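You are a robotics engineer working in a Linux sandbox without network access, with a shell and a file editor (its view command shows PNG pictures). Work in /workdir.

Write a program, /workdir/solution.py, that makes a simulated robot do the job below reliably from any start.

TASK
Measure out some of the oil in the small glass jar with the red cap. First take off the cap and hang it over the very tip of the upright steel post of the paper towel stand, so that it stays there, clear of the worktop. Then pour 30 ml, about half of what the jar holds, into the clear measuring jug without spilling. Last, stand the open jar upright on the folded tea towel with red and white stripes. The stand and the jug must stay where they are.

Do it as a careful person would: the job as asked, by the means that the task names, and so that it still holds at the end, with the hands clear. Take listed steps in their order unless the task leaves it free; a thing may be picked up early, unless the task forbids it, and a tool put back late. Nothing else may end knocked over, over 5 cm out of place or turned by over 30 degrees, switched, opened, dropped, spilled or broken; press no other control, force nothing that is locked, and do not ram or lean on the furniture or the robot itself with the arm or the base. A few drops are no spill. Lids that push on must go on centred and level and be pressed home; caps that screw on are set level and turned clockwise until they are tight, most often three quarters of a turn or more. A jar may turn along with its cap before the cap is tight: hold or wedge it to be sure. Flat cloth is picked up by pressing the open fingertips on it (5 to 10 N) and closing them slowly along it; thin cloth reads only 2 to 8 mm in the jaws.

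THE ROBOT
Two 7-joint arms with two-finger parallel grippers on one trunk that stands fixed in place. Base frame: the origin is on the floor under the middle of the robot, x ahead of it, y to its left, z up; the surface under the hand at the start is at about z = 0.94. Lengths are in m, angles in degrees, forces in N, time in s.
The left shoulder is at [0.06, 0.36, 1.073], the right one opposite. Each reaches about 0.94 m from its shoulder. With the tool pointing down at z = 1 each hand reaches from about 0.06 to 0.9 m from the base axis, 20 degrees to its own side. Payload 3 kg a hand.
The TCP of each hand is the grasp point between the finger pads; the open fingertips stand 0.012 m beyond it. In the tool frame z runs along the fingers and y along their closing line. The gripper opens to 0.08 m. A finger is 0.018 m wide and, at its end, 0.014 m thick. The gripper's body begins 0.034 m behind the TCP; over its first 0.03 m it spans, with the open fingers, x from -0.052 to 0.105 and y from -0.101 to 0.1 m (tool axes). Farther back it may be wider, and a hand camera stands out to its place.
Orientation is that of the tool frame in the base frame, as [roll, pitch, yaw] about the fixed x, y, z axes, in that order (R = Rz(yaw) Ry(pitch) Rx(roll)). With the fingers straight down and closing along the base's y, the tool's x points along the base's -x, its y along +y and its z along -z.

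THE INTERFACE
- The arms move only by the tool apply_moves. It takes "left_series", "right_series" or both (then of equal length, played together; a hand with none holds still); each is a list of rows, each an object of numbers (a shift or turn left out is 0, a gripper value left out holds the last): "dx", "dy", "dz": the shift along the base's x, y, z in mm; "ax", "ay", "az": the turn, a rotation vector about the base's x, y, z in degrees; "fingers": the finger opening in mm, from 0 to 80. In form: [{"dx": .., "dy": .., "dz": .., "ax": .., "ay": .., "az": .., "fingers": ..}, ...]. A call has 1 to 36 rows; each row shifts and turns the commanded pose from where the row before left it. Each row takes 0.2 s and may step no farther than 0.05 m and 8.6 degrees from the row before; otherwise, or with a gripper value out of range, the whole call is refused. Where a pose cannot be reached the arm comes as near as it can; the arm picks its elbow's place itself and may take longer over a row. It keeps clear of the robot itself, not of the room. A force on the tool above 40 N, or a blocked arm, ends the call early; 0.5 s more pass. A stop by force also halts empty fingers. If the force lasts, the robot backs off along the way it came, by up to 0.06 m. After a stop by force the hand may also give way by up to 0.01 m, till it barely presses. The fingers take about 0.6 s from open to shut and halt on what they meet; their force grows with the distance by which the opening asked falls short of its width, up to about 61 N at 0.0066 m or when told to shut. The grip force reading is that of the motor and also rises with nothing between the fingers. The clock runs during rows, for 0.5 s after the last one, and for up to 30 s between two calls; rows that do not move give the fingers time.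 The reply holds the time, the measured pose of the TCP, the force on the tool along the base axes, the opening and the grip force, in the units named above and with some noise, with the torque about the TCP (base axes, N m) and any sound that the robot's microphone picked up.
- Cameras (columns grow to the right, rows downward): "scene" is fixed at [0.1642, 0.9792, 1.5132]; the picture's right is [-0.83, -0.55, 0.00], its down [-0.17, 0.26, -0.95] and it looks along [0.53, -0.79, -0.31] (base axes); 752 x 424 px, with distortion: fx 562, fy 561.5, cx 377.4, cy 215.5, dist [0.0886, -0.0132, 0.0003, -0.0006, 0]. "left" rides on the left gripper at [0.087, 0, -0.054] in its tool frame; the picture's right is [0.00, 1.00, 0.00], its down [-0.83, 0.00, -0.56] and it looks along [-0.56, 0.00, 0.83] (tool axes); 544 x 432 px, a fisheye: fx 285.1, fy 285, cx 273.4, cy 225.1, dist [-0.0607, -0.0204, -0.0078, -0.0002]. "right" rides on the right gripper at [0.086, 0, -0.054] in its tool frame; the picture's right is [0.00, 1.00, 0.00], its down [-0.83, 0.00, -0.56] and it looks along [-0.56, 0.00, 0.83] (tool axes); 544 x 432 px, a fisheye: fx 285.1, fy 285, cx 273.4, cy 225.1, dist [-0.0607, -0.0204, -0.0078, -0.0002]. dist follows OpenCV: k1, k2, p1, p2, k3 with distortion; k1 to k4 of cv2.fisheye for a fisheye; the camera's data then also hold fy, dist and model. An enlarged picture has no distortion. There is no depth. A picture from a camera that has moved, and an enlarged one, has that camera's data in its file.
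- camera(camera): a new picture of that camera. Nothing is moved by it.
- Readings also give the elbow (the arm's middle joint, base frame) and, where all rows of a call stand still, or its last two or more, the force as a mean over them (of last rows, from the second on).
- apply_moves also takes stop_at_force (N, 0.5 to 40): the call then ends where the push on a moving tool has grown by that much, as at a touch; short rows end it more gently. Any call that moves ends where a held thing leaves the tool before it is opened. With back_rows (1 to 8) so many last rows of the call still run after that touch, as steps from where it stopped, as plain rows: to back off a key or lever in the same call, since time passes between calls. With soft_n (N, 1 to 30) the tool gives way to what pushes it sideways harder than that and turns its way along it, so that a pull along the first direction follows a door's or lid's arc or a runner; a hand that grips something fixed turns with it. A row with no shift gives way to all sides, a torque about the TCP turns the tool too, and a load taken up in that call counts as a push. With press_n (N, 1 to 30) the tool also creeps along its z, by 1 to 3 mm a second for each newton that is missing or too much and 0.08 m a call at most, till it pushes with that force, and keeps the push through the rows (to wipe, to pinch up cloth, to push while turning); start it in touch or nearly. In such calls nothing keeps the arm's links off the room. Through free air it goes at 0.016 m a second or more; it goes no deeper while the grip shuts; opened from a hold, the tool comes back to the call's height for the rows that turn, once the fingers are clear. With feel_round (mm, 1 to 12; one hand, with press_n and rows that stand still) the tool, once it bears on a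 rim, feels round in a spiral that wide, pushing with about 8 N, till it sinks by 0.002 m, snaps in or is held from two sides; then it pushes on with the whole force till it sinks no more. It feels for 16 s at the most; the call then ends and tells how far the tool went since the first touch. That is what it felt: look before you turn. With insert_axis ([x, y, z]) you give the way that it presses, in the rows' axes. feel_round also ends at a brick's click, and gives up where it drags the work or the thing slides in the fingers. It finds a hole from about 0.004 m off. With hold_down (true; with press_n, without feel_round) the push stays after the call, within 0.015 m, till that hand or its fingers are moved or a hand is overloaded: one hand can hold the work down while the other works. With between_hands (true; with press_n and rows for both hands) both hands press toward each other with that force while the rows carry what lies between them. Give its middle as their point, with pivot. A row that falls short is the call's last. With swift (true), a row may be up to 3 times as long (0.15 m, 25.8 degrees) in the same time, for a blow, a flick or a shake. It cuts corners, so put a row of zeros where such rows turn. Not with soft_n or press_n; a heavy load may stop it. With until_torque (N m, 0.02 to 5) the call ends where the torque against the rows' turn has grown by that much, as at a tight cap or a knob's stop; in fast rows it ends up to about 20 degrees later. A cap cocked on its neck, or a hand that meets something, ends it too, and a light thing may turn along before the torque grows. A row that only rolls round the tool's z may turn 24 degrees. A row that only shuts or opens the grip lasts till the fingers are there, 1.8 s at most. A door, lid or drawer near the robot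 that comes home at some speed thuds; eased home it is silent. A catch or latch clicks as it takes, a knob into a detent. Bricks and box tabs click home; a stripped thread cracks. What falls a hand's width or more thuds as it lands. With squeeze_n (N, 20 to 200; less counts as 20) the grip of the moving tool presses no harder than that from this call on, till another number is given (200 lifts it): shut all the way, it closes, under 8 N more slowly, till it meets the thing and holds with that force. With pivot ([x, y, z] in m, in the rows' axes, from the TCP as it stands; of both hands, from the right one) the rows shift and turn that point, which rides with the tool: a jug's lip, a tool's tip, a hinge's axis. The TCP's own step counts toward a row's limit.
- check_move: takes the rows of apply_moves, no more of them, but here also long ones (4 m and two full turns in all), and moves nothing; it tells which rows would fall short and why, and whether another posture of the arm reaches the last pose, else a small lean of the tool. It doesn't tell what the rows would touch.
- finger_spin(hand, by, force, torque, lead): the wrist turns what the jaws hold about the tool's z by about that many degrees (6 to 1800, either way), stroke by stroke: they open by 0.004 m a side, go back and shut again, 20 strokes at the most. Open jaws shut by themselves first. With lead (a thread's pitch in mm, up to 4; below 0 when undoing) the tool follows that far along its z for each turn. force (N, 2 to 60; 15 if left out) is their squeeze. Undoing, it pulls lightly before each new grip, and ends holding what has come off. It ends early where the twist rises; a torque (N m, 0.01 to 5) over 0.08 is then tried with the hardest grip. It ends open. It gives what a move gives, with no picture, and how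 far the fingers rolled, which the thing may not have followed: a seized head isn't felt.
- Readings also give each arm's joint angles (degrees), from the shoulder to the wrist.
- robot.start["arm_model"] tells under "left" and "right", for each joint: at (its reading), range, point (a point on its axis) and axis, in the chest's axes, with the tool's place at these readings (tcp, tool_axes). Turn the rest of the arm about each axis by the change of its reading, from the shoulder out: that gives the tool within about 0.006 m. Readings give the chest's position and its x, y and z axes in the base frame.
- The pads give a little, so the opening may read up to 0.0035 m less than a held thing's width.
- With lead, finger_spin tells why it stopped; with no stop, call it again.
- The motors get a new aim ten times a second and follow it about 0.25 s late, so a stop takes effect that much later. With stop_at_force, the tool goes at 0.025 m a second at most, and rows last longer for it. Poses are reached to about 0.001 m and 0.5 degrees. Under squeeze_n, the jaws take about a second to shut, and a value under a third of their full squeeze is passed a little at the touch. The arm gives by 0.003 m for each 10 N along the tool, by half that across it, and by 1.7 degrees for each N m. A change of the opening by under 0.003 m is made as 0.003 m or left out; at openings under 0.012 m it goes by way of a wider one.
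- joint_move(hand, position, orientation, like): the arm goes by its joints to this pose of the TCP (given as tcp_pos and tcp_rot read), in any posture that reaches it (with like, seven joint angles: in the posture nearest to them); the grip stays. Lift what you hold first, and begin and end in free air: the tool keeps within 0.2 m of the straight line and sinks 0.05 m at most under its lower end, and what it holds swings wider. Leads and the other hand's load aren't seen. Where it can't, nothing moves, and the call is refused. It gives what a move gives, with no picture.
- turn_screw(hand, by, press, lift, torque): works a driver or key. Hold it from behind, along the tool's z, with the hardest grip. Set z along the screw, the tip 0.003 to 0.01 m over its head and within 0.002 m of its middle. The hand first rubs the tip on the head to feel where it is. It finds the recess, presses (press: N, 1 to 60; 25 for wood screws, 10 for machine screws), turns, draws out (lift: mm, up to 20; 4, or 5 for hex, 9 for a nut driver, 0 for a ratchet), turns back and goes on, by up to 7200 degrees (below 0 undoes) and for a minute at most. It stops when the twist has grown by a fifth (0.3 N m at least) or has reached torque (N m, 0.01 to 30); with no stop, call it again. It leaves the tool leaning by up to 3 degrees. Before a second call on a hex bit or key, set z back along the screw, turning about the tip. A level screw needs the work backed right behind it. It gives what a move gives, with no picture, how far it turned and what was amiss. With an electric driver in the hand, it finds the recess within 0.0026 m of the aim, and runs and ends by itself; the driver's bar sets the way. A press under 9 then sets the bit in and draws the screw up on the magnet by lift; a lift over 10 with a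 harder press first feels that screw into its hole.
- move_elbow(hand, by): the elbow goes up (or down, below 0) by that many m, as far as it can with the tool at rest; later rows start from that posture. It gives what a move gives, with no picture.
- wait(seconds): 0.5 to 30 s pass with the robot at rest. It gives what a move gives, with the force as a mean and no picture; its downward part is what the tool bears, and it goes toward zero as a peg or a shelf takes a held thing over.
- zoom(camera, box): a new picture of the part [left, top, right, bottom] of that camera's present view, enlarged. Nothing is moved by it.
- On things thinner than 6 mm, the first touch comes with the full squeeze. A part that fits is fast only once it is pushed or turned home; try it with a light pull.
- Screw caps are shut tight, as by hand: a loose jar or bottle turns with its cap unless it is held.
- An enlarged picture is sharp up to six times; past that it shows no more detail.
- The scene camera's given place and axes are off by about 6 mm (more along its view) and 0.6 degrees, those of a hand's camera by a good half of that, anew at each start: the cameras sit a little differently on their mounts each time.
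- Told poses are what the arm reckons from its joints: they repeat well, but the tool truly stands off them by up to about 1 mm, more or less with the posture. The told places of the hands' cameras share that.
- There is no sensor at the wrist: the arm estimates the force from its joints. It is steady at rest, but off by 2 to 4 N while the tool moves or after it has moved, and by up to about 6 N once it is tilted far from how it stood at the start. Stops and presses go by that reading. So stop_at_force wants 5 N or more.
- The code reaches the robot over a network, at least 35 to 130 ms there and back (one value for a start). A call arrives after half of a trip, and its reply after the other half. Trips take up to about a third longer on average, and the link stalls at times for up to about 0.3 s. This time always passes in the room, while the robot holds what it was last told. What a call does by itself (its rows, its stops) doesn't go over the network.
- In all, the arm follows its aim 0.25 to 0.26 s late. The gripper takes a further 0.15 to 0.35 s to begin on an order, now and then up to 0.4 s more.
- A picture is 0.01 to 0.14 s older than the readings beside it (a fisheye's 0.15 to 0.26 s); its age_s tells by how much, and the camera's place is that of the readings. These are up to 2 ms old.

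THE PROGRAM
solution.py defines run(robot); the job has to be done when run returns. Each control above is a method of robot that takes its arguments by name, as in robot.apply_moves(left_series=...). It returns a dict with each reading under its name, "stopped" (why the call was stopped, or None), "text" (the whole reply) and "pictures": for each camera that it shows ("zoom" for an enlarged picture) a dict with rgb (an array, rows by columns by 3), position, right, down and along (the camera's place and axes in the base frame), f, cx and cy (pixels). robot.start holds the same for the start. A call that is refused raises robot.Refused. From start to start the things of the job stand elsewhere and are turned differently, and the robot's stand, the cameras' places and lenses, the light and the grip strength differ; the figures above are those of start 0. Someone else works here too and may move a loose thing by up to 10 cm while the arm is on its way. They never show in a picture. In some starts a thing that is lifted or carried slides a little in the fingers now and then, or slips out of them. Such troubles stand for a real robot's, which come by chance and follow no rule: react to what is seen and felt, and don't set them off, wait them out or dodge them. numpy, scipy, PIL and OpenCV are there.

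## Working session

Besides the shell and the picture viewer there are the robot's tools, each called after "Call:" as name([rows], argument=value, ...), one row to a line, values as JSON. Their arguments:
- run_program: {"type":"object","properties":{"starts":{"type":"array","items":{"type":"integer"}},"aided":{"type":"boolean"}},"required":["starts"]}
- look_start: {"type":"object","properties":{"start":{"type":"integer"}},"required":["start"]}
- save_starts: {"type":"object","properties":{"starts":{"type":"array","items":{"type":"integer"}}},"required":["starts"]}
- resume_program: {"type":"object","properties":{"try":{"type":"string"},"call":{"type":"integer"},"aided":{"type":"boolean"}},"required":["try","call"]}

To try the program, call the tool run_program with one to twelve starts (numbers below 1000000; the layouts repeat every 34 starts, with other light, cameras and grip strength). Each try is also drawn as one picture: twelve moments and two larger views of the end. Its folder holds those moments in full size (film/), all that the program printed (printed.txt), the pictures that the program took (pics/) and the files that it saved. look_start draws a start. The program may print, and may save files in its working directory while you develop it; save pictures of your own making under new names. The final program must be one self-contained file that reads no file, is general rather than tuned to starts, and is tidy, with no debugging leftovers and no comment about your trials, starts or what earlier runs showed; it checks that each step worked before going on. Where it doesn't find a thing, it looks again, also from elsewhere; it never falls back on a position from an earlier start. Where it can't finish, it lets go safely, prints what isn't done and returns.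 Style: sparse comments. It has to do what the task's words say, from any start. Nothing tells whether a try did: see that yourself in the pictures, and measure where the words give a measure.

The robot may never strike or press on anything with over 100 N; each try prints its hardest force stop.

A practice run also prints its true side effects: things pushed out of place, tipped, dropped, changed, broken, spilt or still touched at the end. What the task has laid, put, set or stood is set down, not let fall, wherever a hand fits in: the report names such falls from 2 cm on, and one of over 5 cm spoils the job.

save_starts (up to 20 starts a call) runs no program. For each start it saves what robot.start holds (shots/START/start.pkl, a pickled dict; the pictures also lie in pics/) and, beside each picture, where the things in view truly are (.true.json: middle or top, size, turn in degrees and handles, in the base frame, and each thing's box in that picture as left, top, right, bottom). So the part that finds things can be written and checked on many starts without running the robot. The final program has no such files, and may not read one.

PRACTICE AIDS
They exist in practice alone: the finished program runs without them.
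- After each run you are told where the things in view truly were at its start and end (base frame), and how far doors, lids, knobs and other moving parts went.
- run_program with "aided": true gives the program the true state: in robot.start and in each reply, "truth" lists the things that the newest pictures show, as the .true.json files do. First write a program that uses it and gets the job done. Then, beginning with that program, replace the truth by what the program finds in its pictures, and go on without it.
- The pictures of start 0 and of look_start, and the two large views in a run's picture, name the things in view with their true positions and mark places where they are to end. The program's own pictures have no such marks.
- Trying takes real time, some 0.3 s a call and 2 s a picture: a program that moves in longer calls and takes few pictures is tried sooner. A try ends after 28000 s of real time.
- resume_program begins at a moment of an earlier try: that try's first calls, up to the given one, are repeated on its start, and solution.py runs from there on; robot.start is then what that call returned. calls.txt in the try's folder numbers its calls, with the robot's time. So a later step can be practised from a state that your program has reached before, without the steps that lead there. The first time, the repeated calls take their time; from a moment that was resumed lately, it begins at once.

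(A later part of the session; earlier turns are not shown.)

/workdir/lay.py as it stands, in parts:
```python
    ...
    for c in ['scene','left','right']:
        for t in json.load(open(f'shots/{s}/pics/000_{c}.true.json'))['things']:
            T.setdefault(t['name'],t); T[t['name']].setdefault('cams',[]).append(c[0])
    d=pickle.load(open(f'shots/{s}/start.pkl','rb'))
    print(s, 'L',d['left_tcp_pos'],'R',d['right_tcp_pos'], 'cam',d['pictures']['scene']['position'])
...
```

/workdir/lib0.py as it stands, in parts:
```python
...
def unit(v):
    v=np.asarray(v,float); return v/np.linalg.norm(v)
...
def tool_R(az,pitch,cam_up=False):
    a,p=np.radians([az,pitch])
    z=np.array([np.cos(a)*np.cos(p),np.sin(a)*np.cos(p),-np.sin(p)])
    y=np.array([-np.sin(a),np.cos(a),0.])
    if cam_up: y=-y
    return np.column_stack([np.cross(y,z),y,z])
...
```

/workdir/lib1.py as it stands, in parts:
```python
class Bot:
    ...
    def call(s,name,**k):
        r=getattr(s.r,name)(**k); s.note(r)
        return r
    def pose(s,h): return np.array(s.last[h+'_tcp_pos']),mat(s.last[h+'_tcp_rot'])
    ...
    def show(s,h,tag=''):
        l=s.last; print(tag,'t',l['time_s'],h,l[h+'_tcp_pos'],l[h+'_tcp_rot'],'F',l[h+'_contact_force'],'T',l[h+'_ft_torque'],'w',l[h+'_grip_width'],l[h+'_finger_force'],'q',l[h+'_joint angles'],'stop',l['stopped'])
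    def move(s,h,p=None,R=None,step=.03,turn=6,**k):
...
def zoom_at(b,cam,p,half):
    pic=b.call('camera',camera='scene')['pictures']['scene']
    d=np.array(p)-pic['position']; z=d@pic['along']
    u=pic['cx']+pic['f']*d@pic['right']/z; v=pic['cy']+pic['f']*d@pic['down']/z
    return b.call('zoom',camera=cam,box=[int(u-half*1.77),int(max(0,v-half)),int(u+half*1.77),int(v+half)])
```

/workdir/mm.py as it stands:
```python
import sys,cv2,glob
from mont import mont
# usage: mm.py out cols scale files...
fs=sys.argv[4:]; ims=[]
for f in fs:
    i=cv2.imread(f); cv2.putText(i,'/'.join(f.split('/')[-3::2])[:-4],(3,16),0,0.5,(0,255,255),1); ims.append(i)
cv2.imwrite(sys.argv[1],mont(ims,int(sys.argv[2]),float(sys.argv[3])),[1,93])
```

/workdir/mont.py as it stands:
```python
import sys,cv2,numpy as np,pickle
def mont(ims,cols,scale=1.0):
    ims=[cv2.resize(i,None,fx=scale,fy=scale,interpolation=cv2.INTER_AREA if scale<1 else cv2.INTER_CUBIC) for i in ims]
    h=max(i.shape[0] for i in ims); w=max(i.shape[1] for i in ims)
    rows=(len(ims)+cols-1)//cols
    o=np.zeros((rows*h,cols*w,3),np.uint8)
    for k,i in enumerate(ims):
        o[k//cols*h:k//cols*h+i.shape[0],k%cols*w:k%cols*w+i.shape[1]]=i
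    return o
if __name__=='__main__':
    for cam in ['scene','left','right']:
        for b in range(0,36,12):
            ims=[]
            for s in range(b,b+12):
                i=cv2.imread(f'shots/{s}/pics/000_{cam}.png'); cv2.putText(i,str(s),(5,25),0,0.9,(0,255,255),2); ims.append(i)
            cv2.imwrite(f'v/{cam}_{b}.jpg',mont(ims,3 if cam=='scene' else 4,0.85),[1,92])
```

Call:
resume_program(try="runs/004_start24", call=30, aided=true)

```text
start 24: the program ran to its end; ended at 95 s after 33 calls; force stops 0; side effects: spice is still touched; picture: runs/006_start24/film.png
truly, at the start (base frame, m): spice jar middle [0.482, -0.079, 0.991], turned 96.0 degrees; lid middle [0.482, -0.079, 1.037], turned 96.0 degrees; paper towel stand middle [0.786, -0.054, 1.097], turned -11.0 degrees; measuring jug middle [0.59, 0.233, 1.012], turned 62.0 degrees; folded tea towel middle [0.95, 0.303, 0.948], turned 117.0 degrees
truly, at the end (base frame, m): spice jar middle [0.45, -0.001, 1.222], turned 104.0 degrees; lid middle [0.785, -0.054, 1.246], turned 99.0 degrees; paper towel stand middle [0.786, -0.054, 1.097], turned -11.0 degrees; measuring jug middle [0.59, 0.233, 1.012], turned 62.0 degrees; folded tea towel middle [0.95, 0.303, 0.948], turned 117.0 degrees; drinking glass middle [0.447, -0.43, 1.022], turned 180.0 degrees; drinking glass middle [0.447, -0.52, 1.023], turned 180.0 degrees
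[179.7, 55.0, -110.0] F [2.8, 1.5, -1.7] T [-0.08, 0.16, 0.4] w 0.0382 26.8 q [36.5, -27.0, 1.6, 128.9, 47.3, 37.5, -59.9] stop None
    {'name': 'spice jar', 'centre': [0.45, -0.001, 1.222], 'size': [0.046, 0.046, 0.103], 'yaw': 104.0, 'tilt': 0, 'foot_top_z': [1.171, 1.274]}
    {'name': 'lid', 'centre': [0.449, -0.001, 1.309], 'size': [0.039, 0.039, 0.018], 'yaw': 147.0, 'tilt': 0, 'foot_top_z': [1.3, 1.318]}
move t 80.2 right [0.5492, -0.1512, 1.3299] [-179.9, 55.1, -157.0] F [2.8, 3.0, -2.0] T [-0.2, 0.03, -0.04] w 0.0382 26.0 q [2.4, -30.4, 18.6, 132.1, 23.1, 22.9, -16.2] stop None
move t 82.6 right [0.7856, -0.0524, 1.29] [-179.9, 55.1, -157.0] F [3.4, 0.4, -1.8] T [0.02, 0.12, 0.26] w 0.0382 26.1 q [0.2, 19.8, 26.4, 85.4, -18.5, 22.1, 11.4] stop None
move t 88.5 right [0.7858, -0.055, 1.2484] [-179.9, 55.1, -156.9] F [2.8, 2.1, -0.1] T [-0.27, 0.09, 0.21] w 0.0382 26.0 q [0.7, 20.2, 24.6, 90.6, -20.1, 16.4, 13.1] stop stopped in row 25 (right hand): the force on the tool changed by as much as was asked; the commanded pose now lies on the row's line, as far along as the tool got
    {'name': 'lid', 'centre': [0.785, -0.055, 1.247], 'size': [0.039, 0.039, 0.018], 'yaw': 100.0, 'tilt': 0, 'foot_top_z': [1.238, 1.256]}
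    {'name': 'paper towel stand', 'centre': [0.786, -0.054, 1.097], 'size': [0.15, 0.15, 0.314], 'yaw': -11.0, 'tilt': 0, 'foot_top_z': [0.94, 1.254]}
grip t 90.4 right [0.7859, -0.0551, 1.2484] [-179.9, 55.1, -156.9] F [2.6, 1.9, -0.6] T [-0.28, 0.09, 0.21] w 0.0604 0.0 q [0.7, 20.2, 24.6, 90.6, -20.1, 16.4, 13.1] stop None
    {'name': 'lid', 'centre': [0.785, -0.054, 1.246], 'size': [0.039, 0.039, 0.018], 'yaw': 99.0, 'tilt': 8, 'foot_top_z': [1.234, 1.259]}
    {'name': 'paper towel stand', 'centre': [0.786, -0.054, 1.097], 'size': [0.15, 0.15, 0.314], 'yaw': -11.0, 'tilt': 0, 'foot_top_z': [0.94, 1.254]}
move t 91.9 right [0.7247, -0.0807, 1.2945] [-179.9, 55.1, -156.9] F [4.7, 3.3, -0.2] T [-0.18, 0.31, 0.07] w 0.0604 0.2 q [-6.8, 5.9, 30.4, 102.7, -7.3, 17.2, 4.8] stop None
    {'name': 'lid', 'centre': [0.785, -0.054, 1.246], 'size': [0.039, 0.039, 0.018], 'yaw': 99.0, 'tilt': 8, 'foot_top_z': [1.234, 1.259]}
    {'name': 'paper towel stand', 'centre': [0.786, -0.054, 1.097], 'size': [0.15, 0.15, 0.314], 'yaw': -11.0, 'tilt': 0, 'foot_top_z': [0.94, 1.254]}
move t 95.2 right [0.4999, -0.2503, 1.3304] [-179.9, 55.1, -156.9] F [3.6, 1.8, -1.5] T [-0.07, 0.1, 0.2] w 0.0604 0.1 q [2.0, -43.8, 9.0, 141.3, 31.4, 30.5, -30.9] stop None
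```

```bash
cd /workdir; cut -c1-200 runs/006_start24/printed.txt | head -18; python3 mm.py v/a.jpg 3 0.85 $(ls runs/006_start24/pics/*{right,left,zoom}.png | grep -v 000_ | sort)
```

```text
move t 55.9 right [0.4504, -0.0009, 1.3005] [179.6, -0.2, 49.5] F [0.5, -0.4, -1.9] T [-0.03, -0.01, -0.1] w 0.0384 67.6 q [31.6, -3.1, 10.7, 88.2, 0.2, 94.6, -187.2] stop None
    {'name': 'spice jar', 'centre': [0.45, 0.0, 1.223], 'size': [0.046, 0.046, 0.103], 'yaw': 104.0, 'tilt': 0, 'foot_top_z': [1.171, 1.274]}
    {'name': 'lid', 'centre': [0.45, 0.0, 1.298], 'size': [0.039, 0.039, 0.018], 'yaw': 147.0, 'tilt': 1, 'foot_top_z': [1.288, 1.307]}
move t 59.9 right [0.4501, -0.002, 1.2744] [179.5, 0.0, 49.5] F [1.2, -1.7, -0.3] T [0.11, 0.09, 0.08] w 0.0384 68.0 q [31.5, -4.4, 10.7, 93.7, 0.3, 90.6, -187.4] stop stopped in row 15 (right hand): 
    {'name': 'spice jar', 'centre': [0.45, -0.001, 1.223], 'size': [0.046, 0.046, 0.103], 'yaw': 104.0, 'tilt': 0, 'foot_top_z': [1.171, 1.274]}
    {'name': 'lid', 'centre': [0.45, -0.001, 1.272], 'size': [0.039, 0.039, 0.018], 'yaw': 147.0, 'tilt': 0, 'foot_top_z': [1.262, 1.281]}
grip t 61.6 right [0.4502, -0.0006, 1.2741] [179.5, 0.0, 49.5] F [0.2, -1.9, 0.1] T [0.13, 0.03, 0.08] w 0.0704 0.0 q [31.5, -4.3, 10.7, 93.5, 0.3, 90.6, -187.3] stop None
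    {'name': 'spice jar', 'centre': [0.45, 0.0, 1.222], 'size': [0.046, 0.046, 0.103], 'yaw': 104.0, 'tilt': 0, 'foot_top_z': [1.171, 1.274]}
    {'name': 'lid', 'centre': [0.45, -0.001, 1.271], 'size': [0.039, 0.039, 0.018], 'yaw': 147.0, 'tilt': 0, 'foot_top_z': [1.262, 1.281]}
move t 62.8 right [0.4498, -0.0014, 1.3107] [179.5, 0.0, 49.5] F [0.5, -0.7, -0.2] T [0.05, 0.06, 0.02] w 0.0704 0.1 q [31.5, -2.4, 10.9, 85.9, -0.1, 96.4, -187.1] stop None
move t 65.5 right [0.4502, -0.0018, 1.3103] [179.8, -0.2, -29.9] F [0.7, -1.5, 0.3] T [0.05, -0.1, 0.04] w 0.0704 0.0 q [29.7, -2.3, 12.6, 85.7, 0.2, 96.6, -107.8] stop None
move t 68.3 right [0.4497, -0.0016, 1.3106] [-179.6, -0.1, -109.8] F [1.4, -0.3, 0.3] T [-0.07, 0.18, -0.01] w 0.0704 0.1 q [27.9, -2.5, 14.4, 86.0, 0.2, 96.4, -27.9] stop None
move t 71.0 right [0.4499, -0.0016, 1.3106] [179.7, 55.4, -109.9] F [2.4, 1.8, -0.8] T [-0.31, 0.15, 0.25] w 0.0704 0.1 q [36.6, -27.0, 1.4, 129.0, 47.8, 37.3, -60.5] stop None
move t 72.0 right [0.4502, -0.0007, 1.2731] [179.8, 55.3, -109.8] F [4.0, 2.4, -0.9] T [-0.23, 0.21, 0.46] w 0.0704 0.1 q [38.4, -26.5, 0.8, 133.2, 51.7, 33.3, -65.3] stop None
grip t 75.2 right [0.4507, -0.0009, 1.2731] [179.7, 55.3, -110.0] F [3.2, 2.9, -0.9] T [-0.26, 0.22, 0.27] w 0.0382 26.5 q [38.4, -26.4, 0.8, 133.2, 51.7, 33.3, -65.2] stop None
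move t 77.8 right [0.4497, -0.0005, 1.3108] [179.7, 55.0, -110.0] F [2.8, 1.5, -1.7] T [-0.08, 0.16, 0.4] w 0.0382 26.8 q [36.5, -27.0, 1.6, 128.9, 47.3, 37.5, -59.9] stop None
    {'name': 'spice jar', 'centre': [0.45, -0.001, 1.222], 'size': [0.046, 0.046, 0.103], 'yaw': 104.0, 'tilt': 0, 'foot_top_z': [1.171, 1.274]}
    {'name': 'lid', 'centre': [0.449, -0.001, 1.309], 'size': [0.039, 0.039, 0.018], 'yaw': 147.0, 'tilt': 0, 'foot_top_z': [1.3, 1.318]}ls: cannot access 'runs/006_start24/pics/*left.png': No such file or directory
```

View /workdir/v/a.jpg

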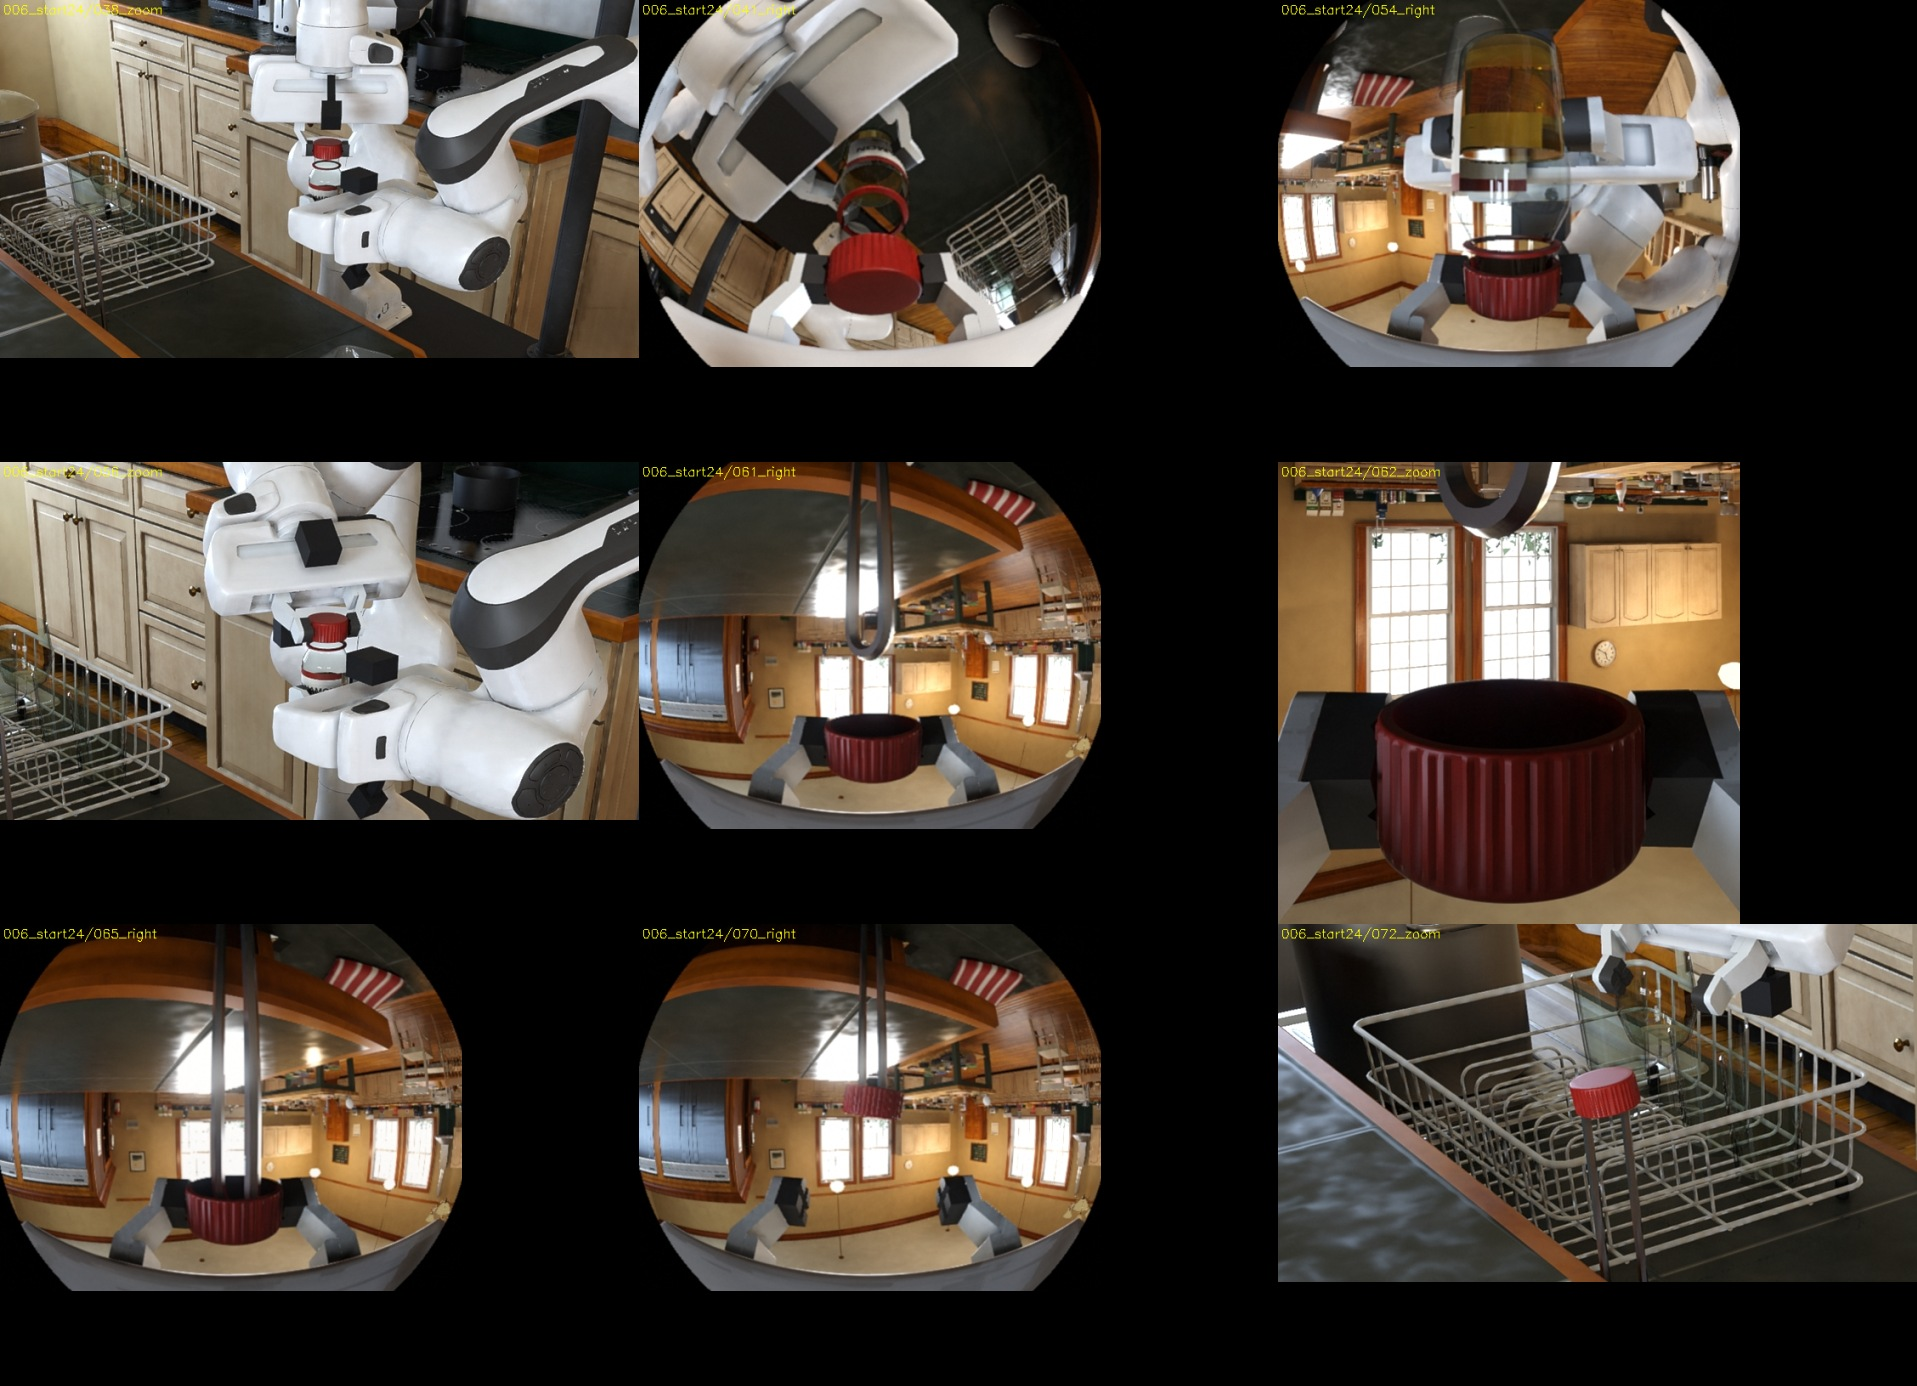

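```bash
cd /workdir; tail -3 runs/006_start24/calls.txt; cat >> lib1.py <<'E'
def project(pic,P):
    d=np.atleast_2d(P)-pic['position']
    x,y,z=d@pic['right'],d@pic['down'],d@pic['along']
    k=pic.get('dist')
    if pic.get('model')=='fisheye':
        r=np.hypot(x,y)+1e-12; t=np.arctan2(r,z); t2=t*t
        s=t*(1+t2*(k[0]+t2*(k[1]+t2*(k[2]+t2*k[3]))))/r
        x,y=x*s,y*s
    else:
        x,y=x/z,y/z
        if k is not None:
            r2=x*x+y*y; g=1+r2*(k[0]+r2*(k[1]+r2*k[4]))
            x,y=x*g+2*k[2]*x*y+k[3]*(r2+2*x*x),y*g+k[2]*(r2+2*y*y)+2*k[3]*x*y
    return np.column_stack([pic['cx']+pic['f']*x,pic['cy']+pic.get('fy',pic['f'])*y])
E
cat > e5.py <<'E'
def look(b):
    r=b.call('zoom',camera='right',box=[190,110,356,340])
    print(b.truth['spice jar'],b.truth['measuring jug'])
def run(robot):
    b=Bot(robot)
    home=np.array([.45,0,1.21]); R0=tool_R(-90,0)
    Rc=tool_R(70,34); cam=np.array([.45,0,1.215])-.17*np.array([np.cos(np.radians(70)),np.sin(np.radians(70)),0])
    b.move('right',cam-Rc@[.086,0,-.054],Rc)
    b.call('camera',camera='right')
    look(b)
    lip=np.array([-.064,0,.017]); L=np.array([.59,.243,1.115])
    for th in (60,66,70,74,78,82):
        R=tool_R(-90,45)
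        b.move('left',L+[0,0,.04]-R@lip,R)
        p,R=b.pose('left')
        n=int((th-45)/1.5)+1
        b.call('apply_moves',left_series=[{'ax':(th-45)/n,'dz':-40/n}]*n,pivot=(R@lip).tolist()); b.show('left')
        zoom_at(b,'scene',L-[0,0,.03],50)
        r=b.call('wait',seconds=4); print(r['text'][-200:])
        zoom_at(b,'scene',L-[0,0,.03],50)
        b.call('camera',camera='left')
        p,R=b.pose('left')
        b.call('apply_moves',left_series=[{'ax':-(th-45)/8,'dz':40/8}]*8,pivot=(R@lip).tolist()); b.show('left')
        b.move('left',home,R0)
        b.call('wait',seconds=1)
        look(b)
E
cat lib0.py lib1.py e5.py > solution.py
```

```text
61 92.3 s zoom
62 92.4 s camera
63 95.2 s apply_moves
```

Call:
resume_program(try="runs/006_start24", call=63, aided=true)

```text
start 24: the program ran to its end; ended at 217 s after 75 calls; force stops 0; side effects: spice is still touched; picture: runs/007_start24/film.png
truly, at the start (base frame, m): spice jar middle [0.482, -0.079, 0.991], turned 96.0 degrees; lid middle [0.482, -0.079, 1.037], turned 96.0 degrees; paper towel stand middle [0.786, -0.054, 1.097], turned -11.0 degrees; measuring jug middle [0.59, 0.233, 1.012], turned 62.0 degrees; folded tea towel middle [0.95, 0.303, 0.948], turned 117.0 degrees
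truly, at the end (base frame, m): spice jar middle [0.45, -0.001, 1.222], turned 104.0 degrees; lid middle [0.785, -0.054, 1.246], turned 99.0 degrees; paper towel stand middle [0.786, -0.054, 1.097], turned -11.0 degrees; measuring jug middle [0.59, 0.233, 1.012], turned 62.0 degrees; folded tea towel middle [0.95, 0.303, 0.948], turned 117.0 degrees; drinking glass middle [0.447, -0.43, 1.022], turned 180.0 degrees
0, 'foot_top_z': [0.94, 1.085], 'handles': [[0.627, 0.304, 1.02]]}
move t 177.8 left [0.5903, 0.3003, 1.1218] [179.6, 45.0, 89.5] F [0.6, -1.3, -1.6] T [-0.31, -0.12, 0.28] w 0.044 61.5 q [19.8, -1.9, -27.1, 118.2, 45.3, 76.1, -114.2] stop None
 t 183.0 left [0.5908, 0.3089, 1.1199] [180.0, 11.9, 89.8] F [1.5, 1.5, -0.2] T [-0.15, 0.12, 0.28] w 0.044 62.4 q [22.1, -4.9, -19.7, 117.2, 11.1, 67.4, -92.1] stop None
nt angles: [37.0, -38.4, -3.6, 144.2, 51.0, 36.5, -68.7]
right_elbow: [-0.0419, -0.4429, 1.3722]
chest position: [-0.0, -0.0001, 1.0729]
chest axes: [[1.0, 0.0, 0.0], [0.0, 1.0, 0.0], [0.0, 0.0, 1.0]]
 t 190.5 left [0.5904, 0.3005, 1.1229] [179.8, 45.2, 89.5] F [0.1, -0.1, -2.0] T [-0.15, -0.19, 0.11] w 0.044 61.9 q [18.8, -1.6, -26.3, 117.9, 45.6, 76.6, -114.2] stop None
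move t 193.6 left [0.4498, 0.001, 1.2107] [-122.6, 89.6, 147.5] F [-1.8, -1.4, -1.4] T [-0.37, -0.3, 0.62] w 0.044 62.3 q [40.5, -17.9, -13.3, 139.7, 102.5, 64.4, -125.8] stop None
{'name': 'spice jar', 'centre': [0.45, 0.0, 1.224], 'size': [0.046, 0.046, 0.103], 'yaw': 104.0, 'tilt': 0, 'foot_top_z': [1.172, 1.276]} {'name': 'measuring jug', 'centre': [0.59, 0.233, 1.012], 'size': [0.173, 0.12, 0.145], 'yaw': 62.0, 'tilt': 0, 'foot_top_z': [0.94, 1.085], 'handles': [[0.627, 0.304, 1.02]]}
move t 198.5 left [0.5907, 0.3002, 1.1212] [179.8, 45.2, 89.5] F [0.3, -1.3, -1.9] T [0.03, -0.26, 0.39] w 0.044 61.9 q [20.0, -1.6, -27.5, 118.0, 45.6, 76.4, -114.4] stop None
 t 204.2 left [0.5899, 0.3093, 1.1228] [-179.9, 8.3, 90.0] F [0.6, -1.1, 0.6] T [0.09, 0.11, 0.26] w 0.044 61.8 q [22.5, -5.1, -19.0, 116.8, 7.2, 67.8, -89.2] stop None
nt angles: [37.0, -38.3, -3.6, 144.2, 51.0, 36.5, -68.7]
right_elbow: [-0.0419, -0.4429, 1.3722]
chest position: [-0.0, -0.0001, 1.0729]
chest axes: [[1.0, 0.0, 0.0], [0.0, 1.0, 0.0], [0.0, 0.0, 1.0]]
 t 211.7 left [0.5909, 0.3005, 1.122] [179.8, 44.8, 89.6] F [-0.3, 0.4, -1.6] T [-0.17, -0.16, 0.18] w 0.044 61.2 q [19.0, -1.7, -26.4, 118.0, 45.2, 76.2, -114.1] stop None
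move t 214.7 left [0.45, 0.0, 1.2097] [-53.1, 89.8, -143.1] F [1.0, -0.5, -1.8] T [-0.42, -0.04, 0.24] w 0.044 61.9 q [41.2, -17.6, -14.1, 139.7, 102.7, 64.7, -126.3] stop None
{'name': 'spice jar', 'centre': [0.45, -0.001, 1.222], 'size': [0.046, 0.046, 0.103], 'yaw': 104.0, 'tilt': 0, 'foot_top_z': [1.171, 1.274]} {'name': 'measuring jug', 'centre': [0.59, 0.233, 1.012], 'size': [0.173, 0.12, 0.145], 'yaw': 62.0, 'tilt': 0, 'foot_top_z': [0.94, 1.085], 'handles': [[0.627, 0.304, 1.02]]}
```

```bash
cd /workdir; ls runs/007_start24/pics/*.png | xargs -n1 basename | tr '\n' ' '; python3 - <<'E'
import glob,json,cv2
from mont import mont
A=[];B=[]
for f in sorted(glob.glob('runs/007_start24/pics/*zoom.png')):
    j=json.load(open(f[:-3]+'json')); i=cv2.imread(f)
    (A if j['position'][0]<1 else B).append(i)
cv2.imwrite('v/a.jpg',mont([a[::-1,::-1][:,90:450] for a in A],4,1.2),[1,93]); cv2.imwrite('v/b.jpg',mont([b[:,150:600] for b in B[-12:]],4,1),[1,93])
E
```

```text
081_right.png 082_zoom.png 086_scene.png 087_zoom.png 089_scene.png 090_zoom.png 091_left.png 096_zoom.png 100_scene.png 101_zoom.png 103_scene.png 104_zoom.png 105_left.png 110_zoom.png 114_scene.png 115_zoom.png 117_scene.png 118_zoom.png 119_left.png 123_zoom.png 127_scene.png 128_zoom.png 130_scene.png 131_zoom.png 132_left.png 136_zoom.png 140_scene.png 141_zoom.png 143_scene.png 144_zoom.png 145_left.png 149_zoom.png 153_scene.png 154_zoom.png 156_scene.png 157_zoom.png 158_left.png 162_zoom.png 
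```

View /workdir/v/a.jpg

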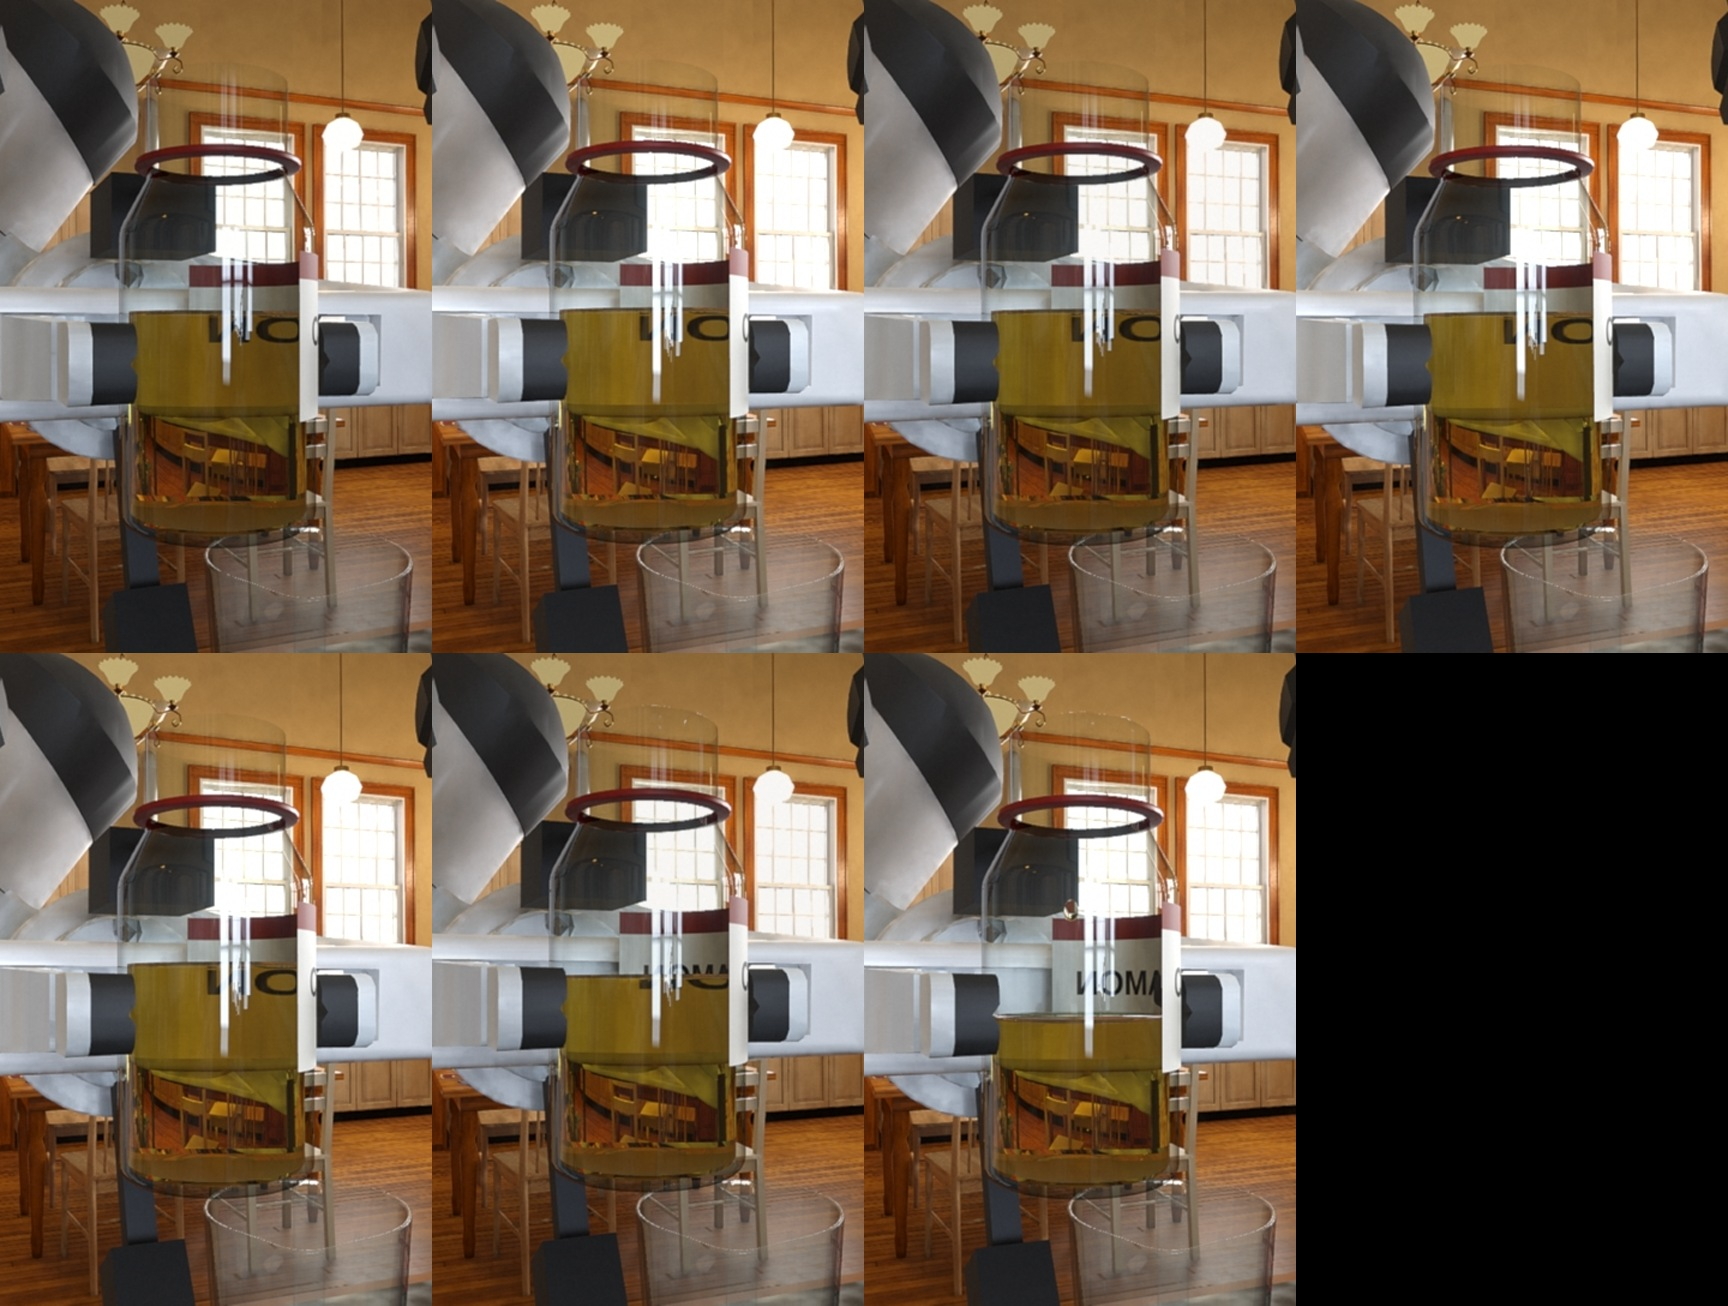

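View /workdir/v/b.jpg

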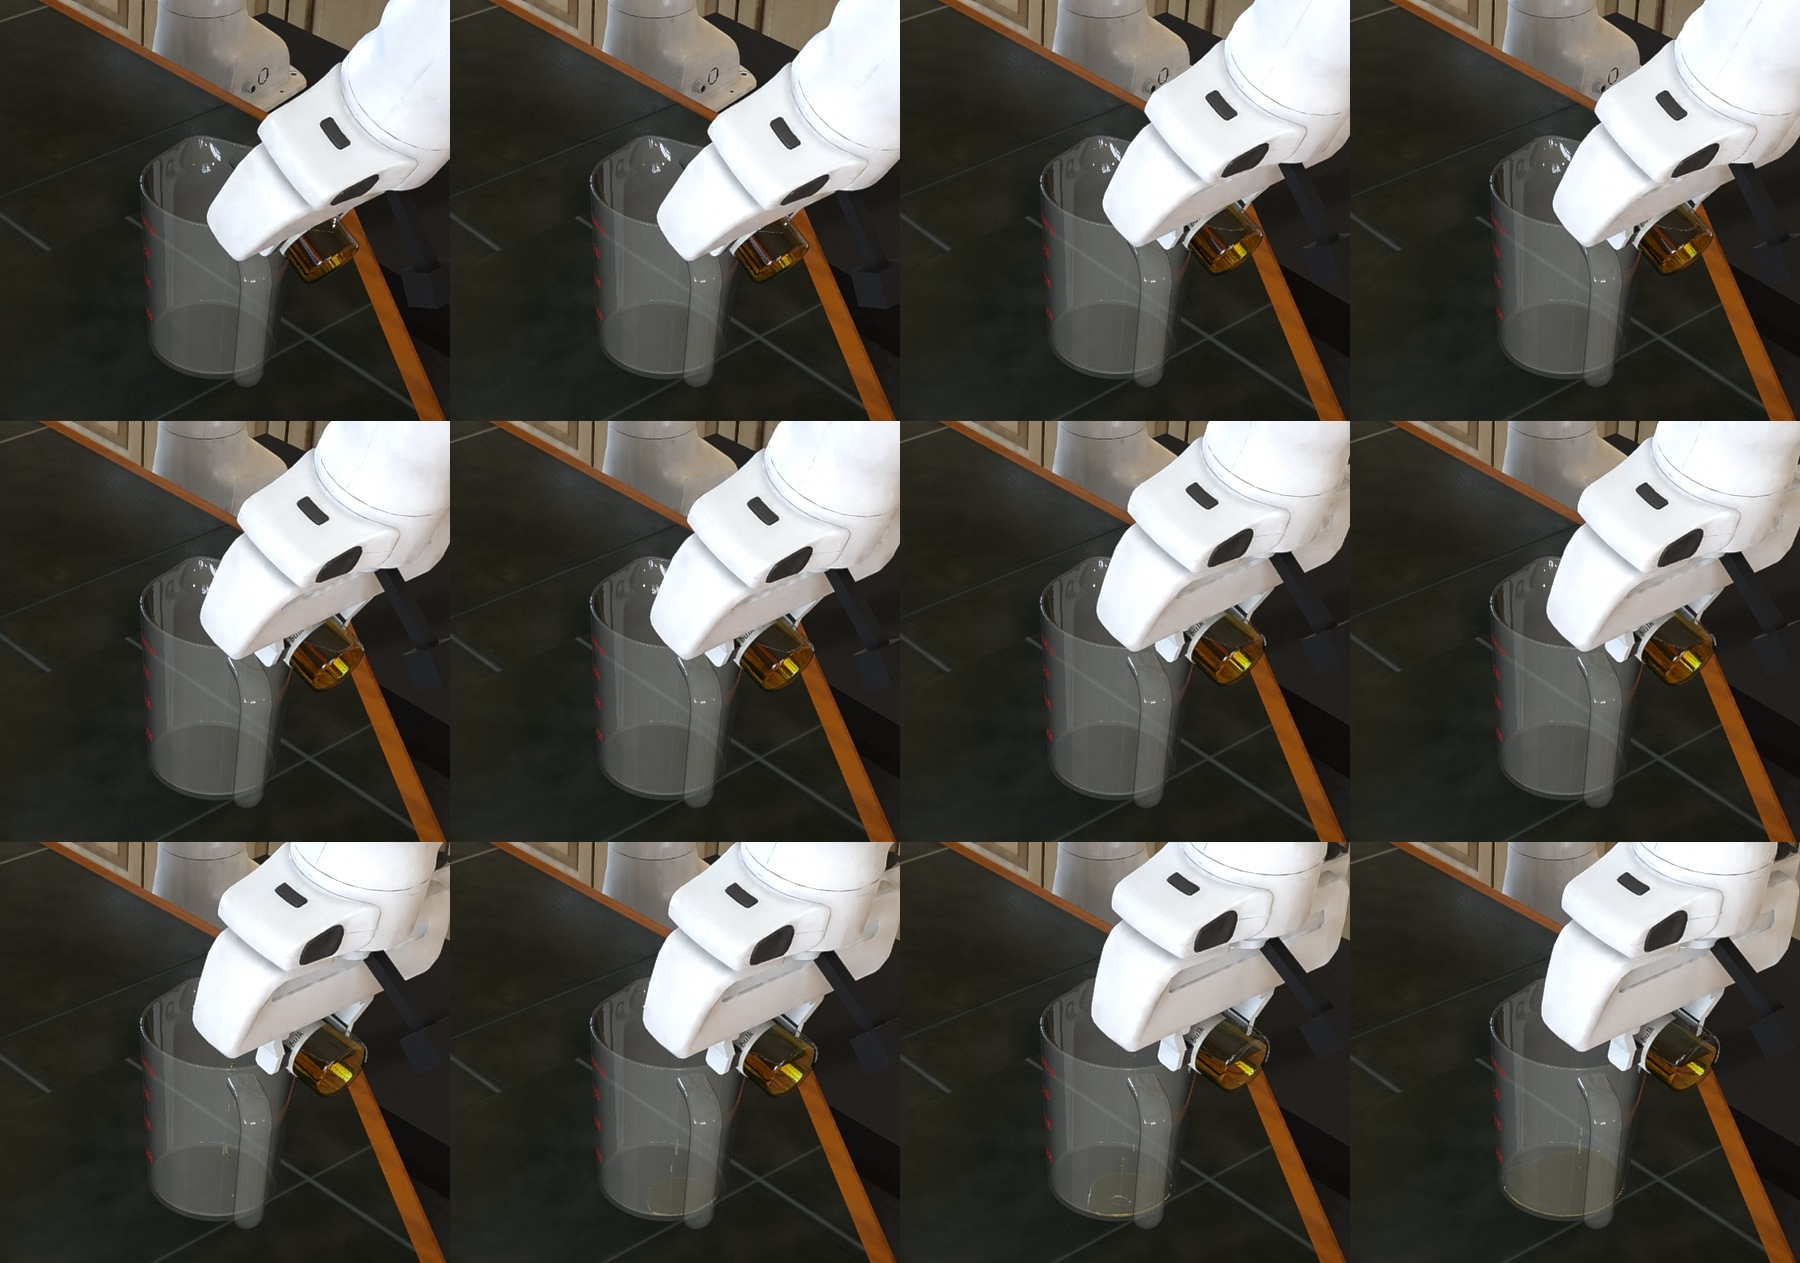

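```bash
cd /workdir; cat > ut.py <<'E'
import json,cv2,numpy as np
exec(open('lib0.py').read()); exec(open('lib1.py').read())
def load(f):
    j=json.load(open(f[:-4]+'.json')); p={k:(np.array(v) if isinstance(v,list) else v) for k,v in j.items()}
    p['rgb']=cv2.imread(f)[:,:,::-1].copy(); return p
def sample(pic,P):
    uv=project(pic,P.reshape(-1,3)).reshape(P.shape[:-1]+(2,)).astype(np.float32)
    return cv2.remap(pic['rgb'],uv[...,0],uv[...,1],cv2.INTER_CUBIC)
E
python3 - <<'E'
from ut import *
from mont import mont
out=[]
for n in ('082','162'):
    pic=load(f'runs/007_start24/pics/{n}_zoom.png'); print({k:v for k,v in pic.items() if k!='rgb'})
    c=np.array([.45,-.0005,1.171]); v=c-pic['position']; v[2]=0; print(np.linalg.norm(v)); v=unit(v); s=np.cross(v,[0,0,1])
    S=10000
    xs=np.arange(-.035,.035,1/S); zs=np.arange(.115,-.01,-1/S)
    P=c+xs[None,:,None]*s+zs[:,None,None]*np.array([0,0,1])
    im=sample(pic,P)[:,:,::-1].copy()
    for z in range(0,111,5):
        y=int((.115-z/1000)*S); cv2.line(im,(0,y),(40,y),(0,255,0),1); cv2.putText(im,str(z),(42,y+4),0,.45,(0,255,0))
    for x in range(-30,31,5):
        u=int((x/1000+.035)*S); cv2.line(im,(u,1220),(u,1250),(0,255,0),1); cv2.putText(im,str(x),(u-10,1215),0,.45,(0,255,0))
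    out.append(im)
cv2.imwrite('v/a.png',mont(out,2))
E
```

```text
{'position': array([ 0.3928, -0.1604,  1.2156]), 'right': array([-9.400e-01,  3.412e-01, -8.000e-04]), 'down': array([-7.e-04,  2.e-04,  1.e+00]), 'along': array([0.3412, 0.94  , 0.    ]), 'f': 605.0, 'cx': 272.7, 'cy': 272.0, 'age_s': 0.182}
0.1698229960871024
{'position': array([ 0.3927, -0.1608,  1.2156]), 'right': array([-9.395e-01,  3.424e-01, -7.000e-04]), 'down': array([-7.e-04,  2.e-04,  1.e+00]), 'along': array([0.3424, 0.9395, 0.    ]), 'f': 605.0, 'cx': 272.7, 'cy': 272.0, 'age_s': 0.202}
0.17023331048886997
```

View /workdir/v/a.png

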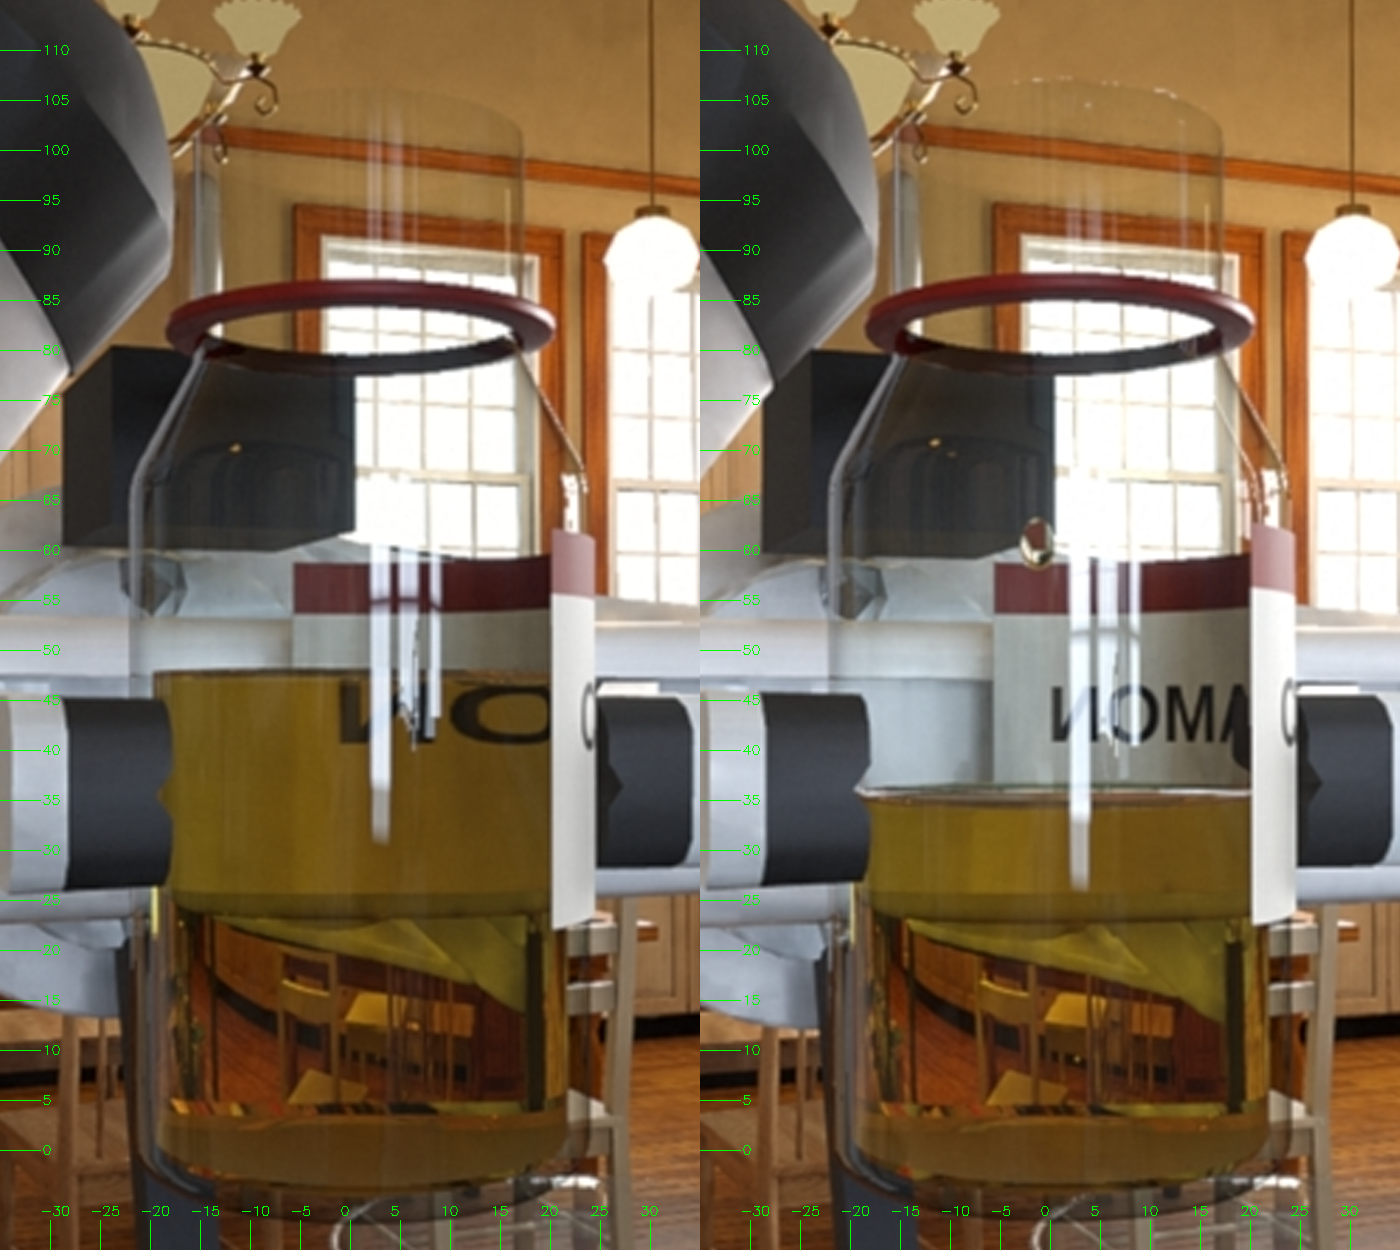

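```bash
cd /workdir; cat >> ut.py <<'E'
import pickle
def shot(s): return pickle.load(open(f'shots/{s}/start.pkl','rb'))
def truth(s):
    T={}
    for c in ['scene','left','right']:
        for t in json.load(open(f'shots/{s}/pics/000_{c}.true.json'))['things']: T.setdefault(t['name'],t)
    return T
def ortho(pic,z,x0=.1,x1=1.5,y0=-.9,y1=.7,res=.002):
    X,Y=np.meshgrid(np.arange(x1,x0,-res),np.arange(y1,y0,-res),indexing='ij')
    im=sample(pic,np.dstack([X,Y,np.full_like(X,z)]))
    return im
def gridlines(im,x0=.1,x1=1.5,y0=-.9,y1=.7,res=.002):
    for x in np.arange(x0,x1,.1):
        v=int(round((x1-x)/res)); im[min(v,im.shape[0]-1),::4]=(0,255,0); cv2.putText(im,f'{x:.1f}',(0,v-2),0,.4,(0,255,0))
    for y in np.arange(y0,y1,.1):
        u=int(round((y1-y)/res)); im[::4,min(u,im.shape[1]-1)]=(0,255,0); cv2.putText(im,f'{y:.1f}',(u,12),0,.4,(0,255,0))
    return im
E
python3 - <<'E'
from ut import *
from mont import mont
d=shot(4)['pictures']; out=[]
for z in (.94,1.125):
    for c in ('left','scene'):
        im=ortho(d[c],z); im=(255*(im/255.)**.6).astype(np.uint8)
        out.append(gridlines(im)[:,:,::-1])
cv2.imwrite('v/a.jpg',mont(out,2),[1,92])
E
```

```text
(no output)
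```

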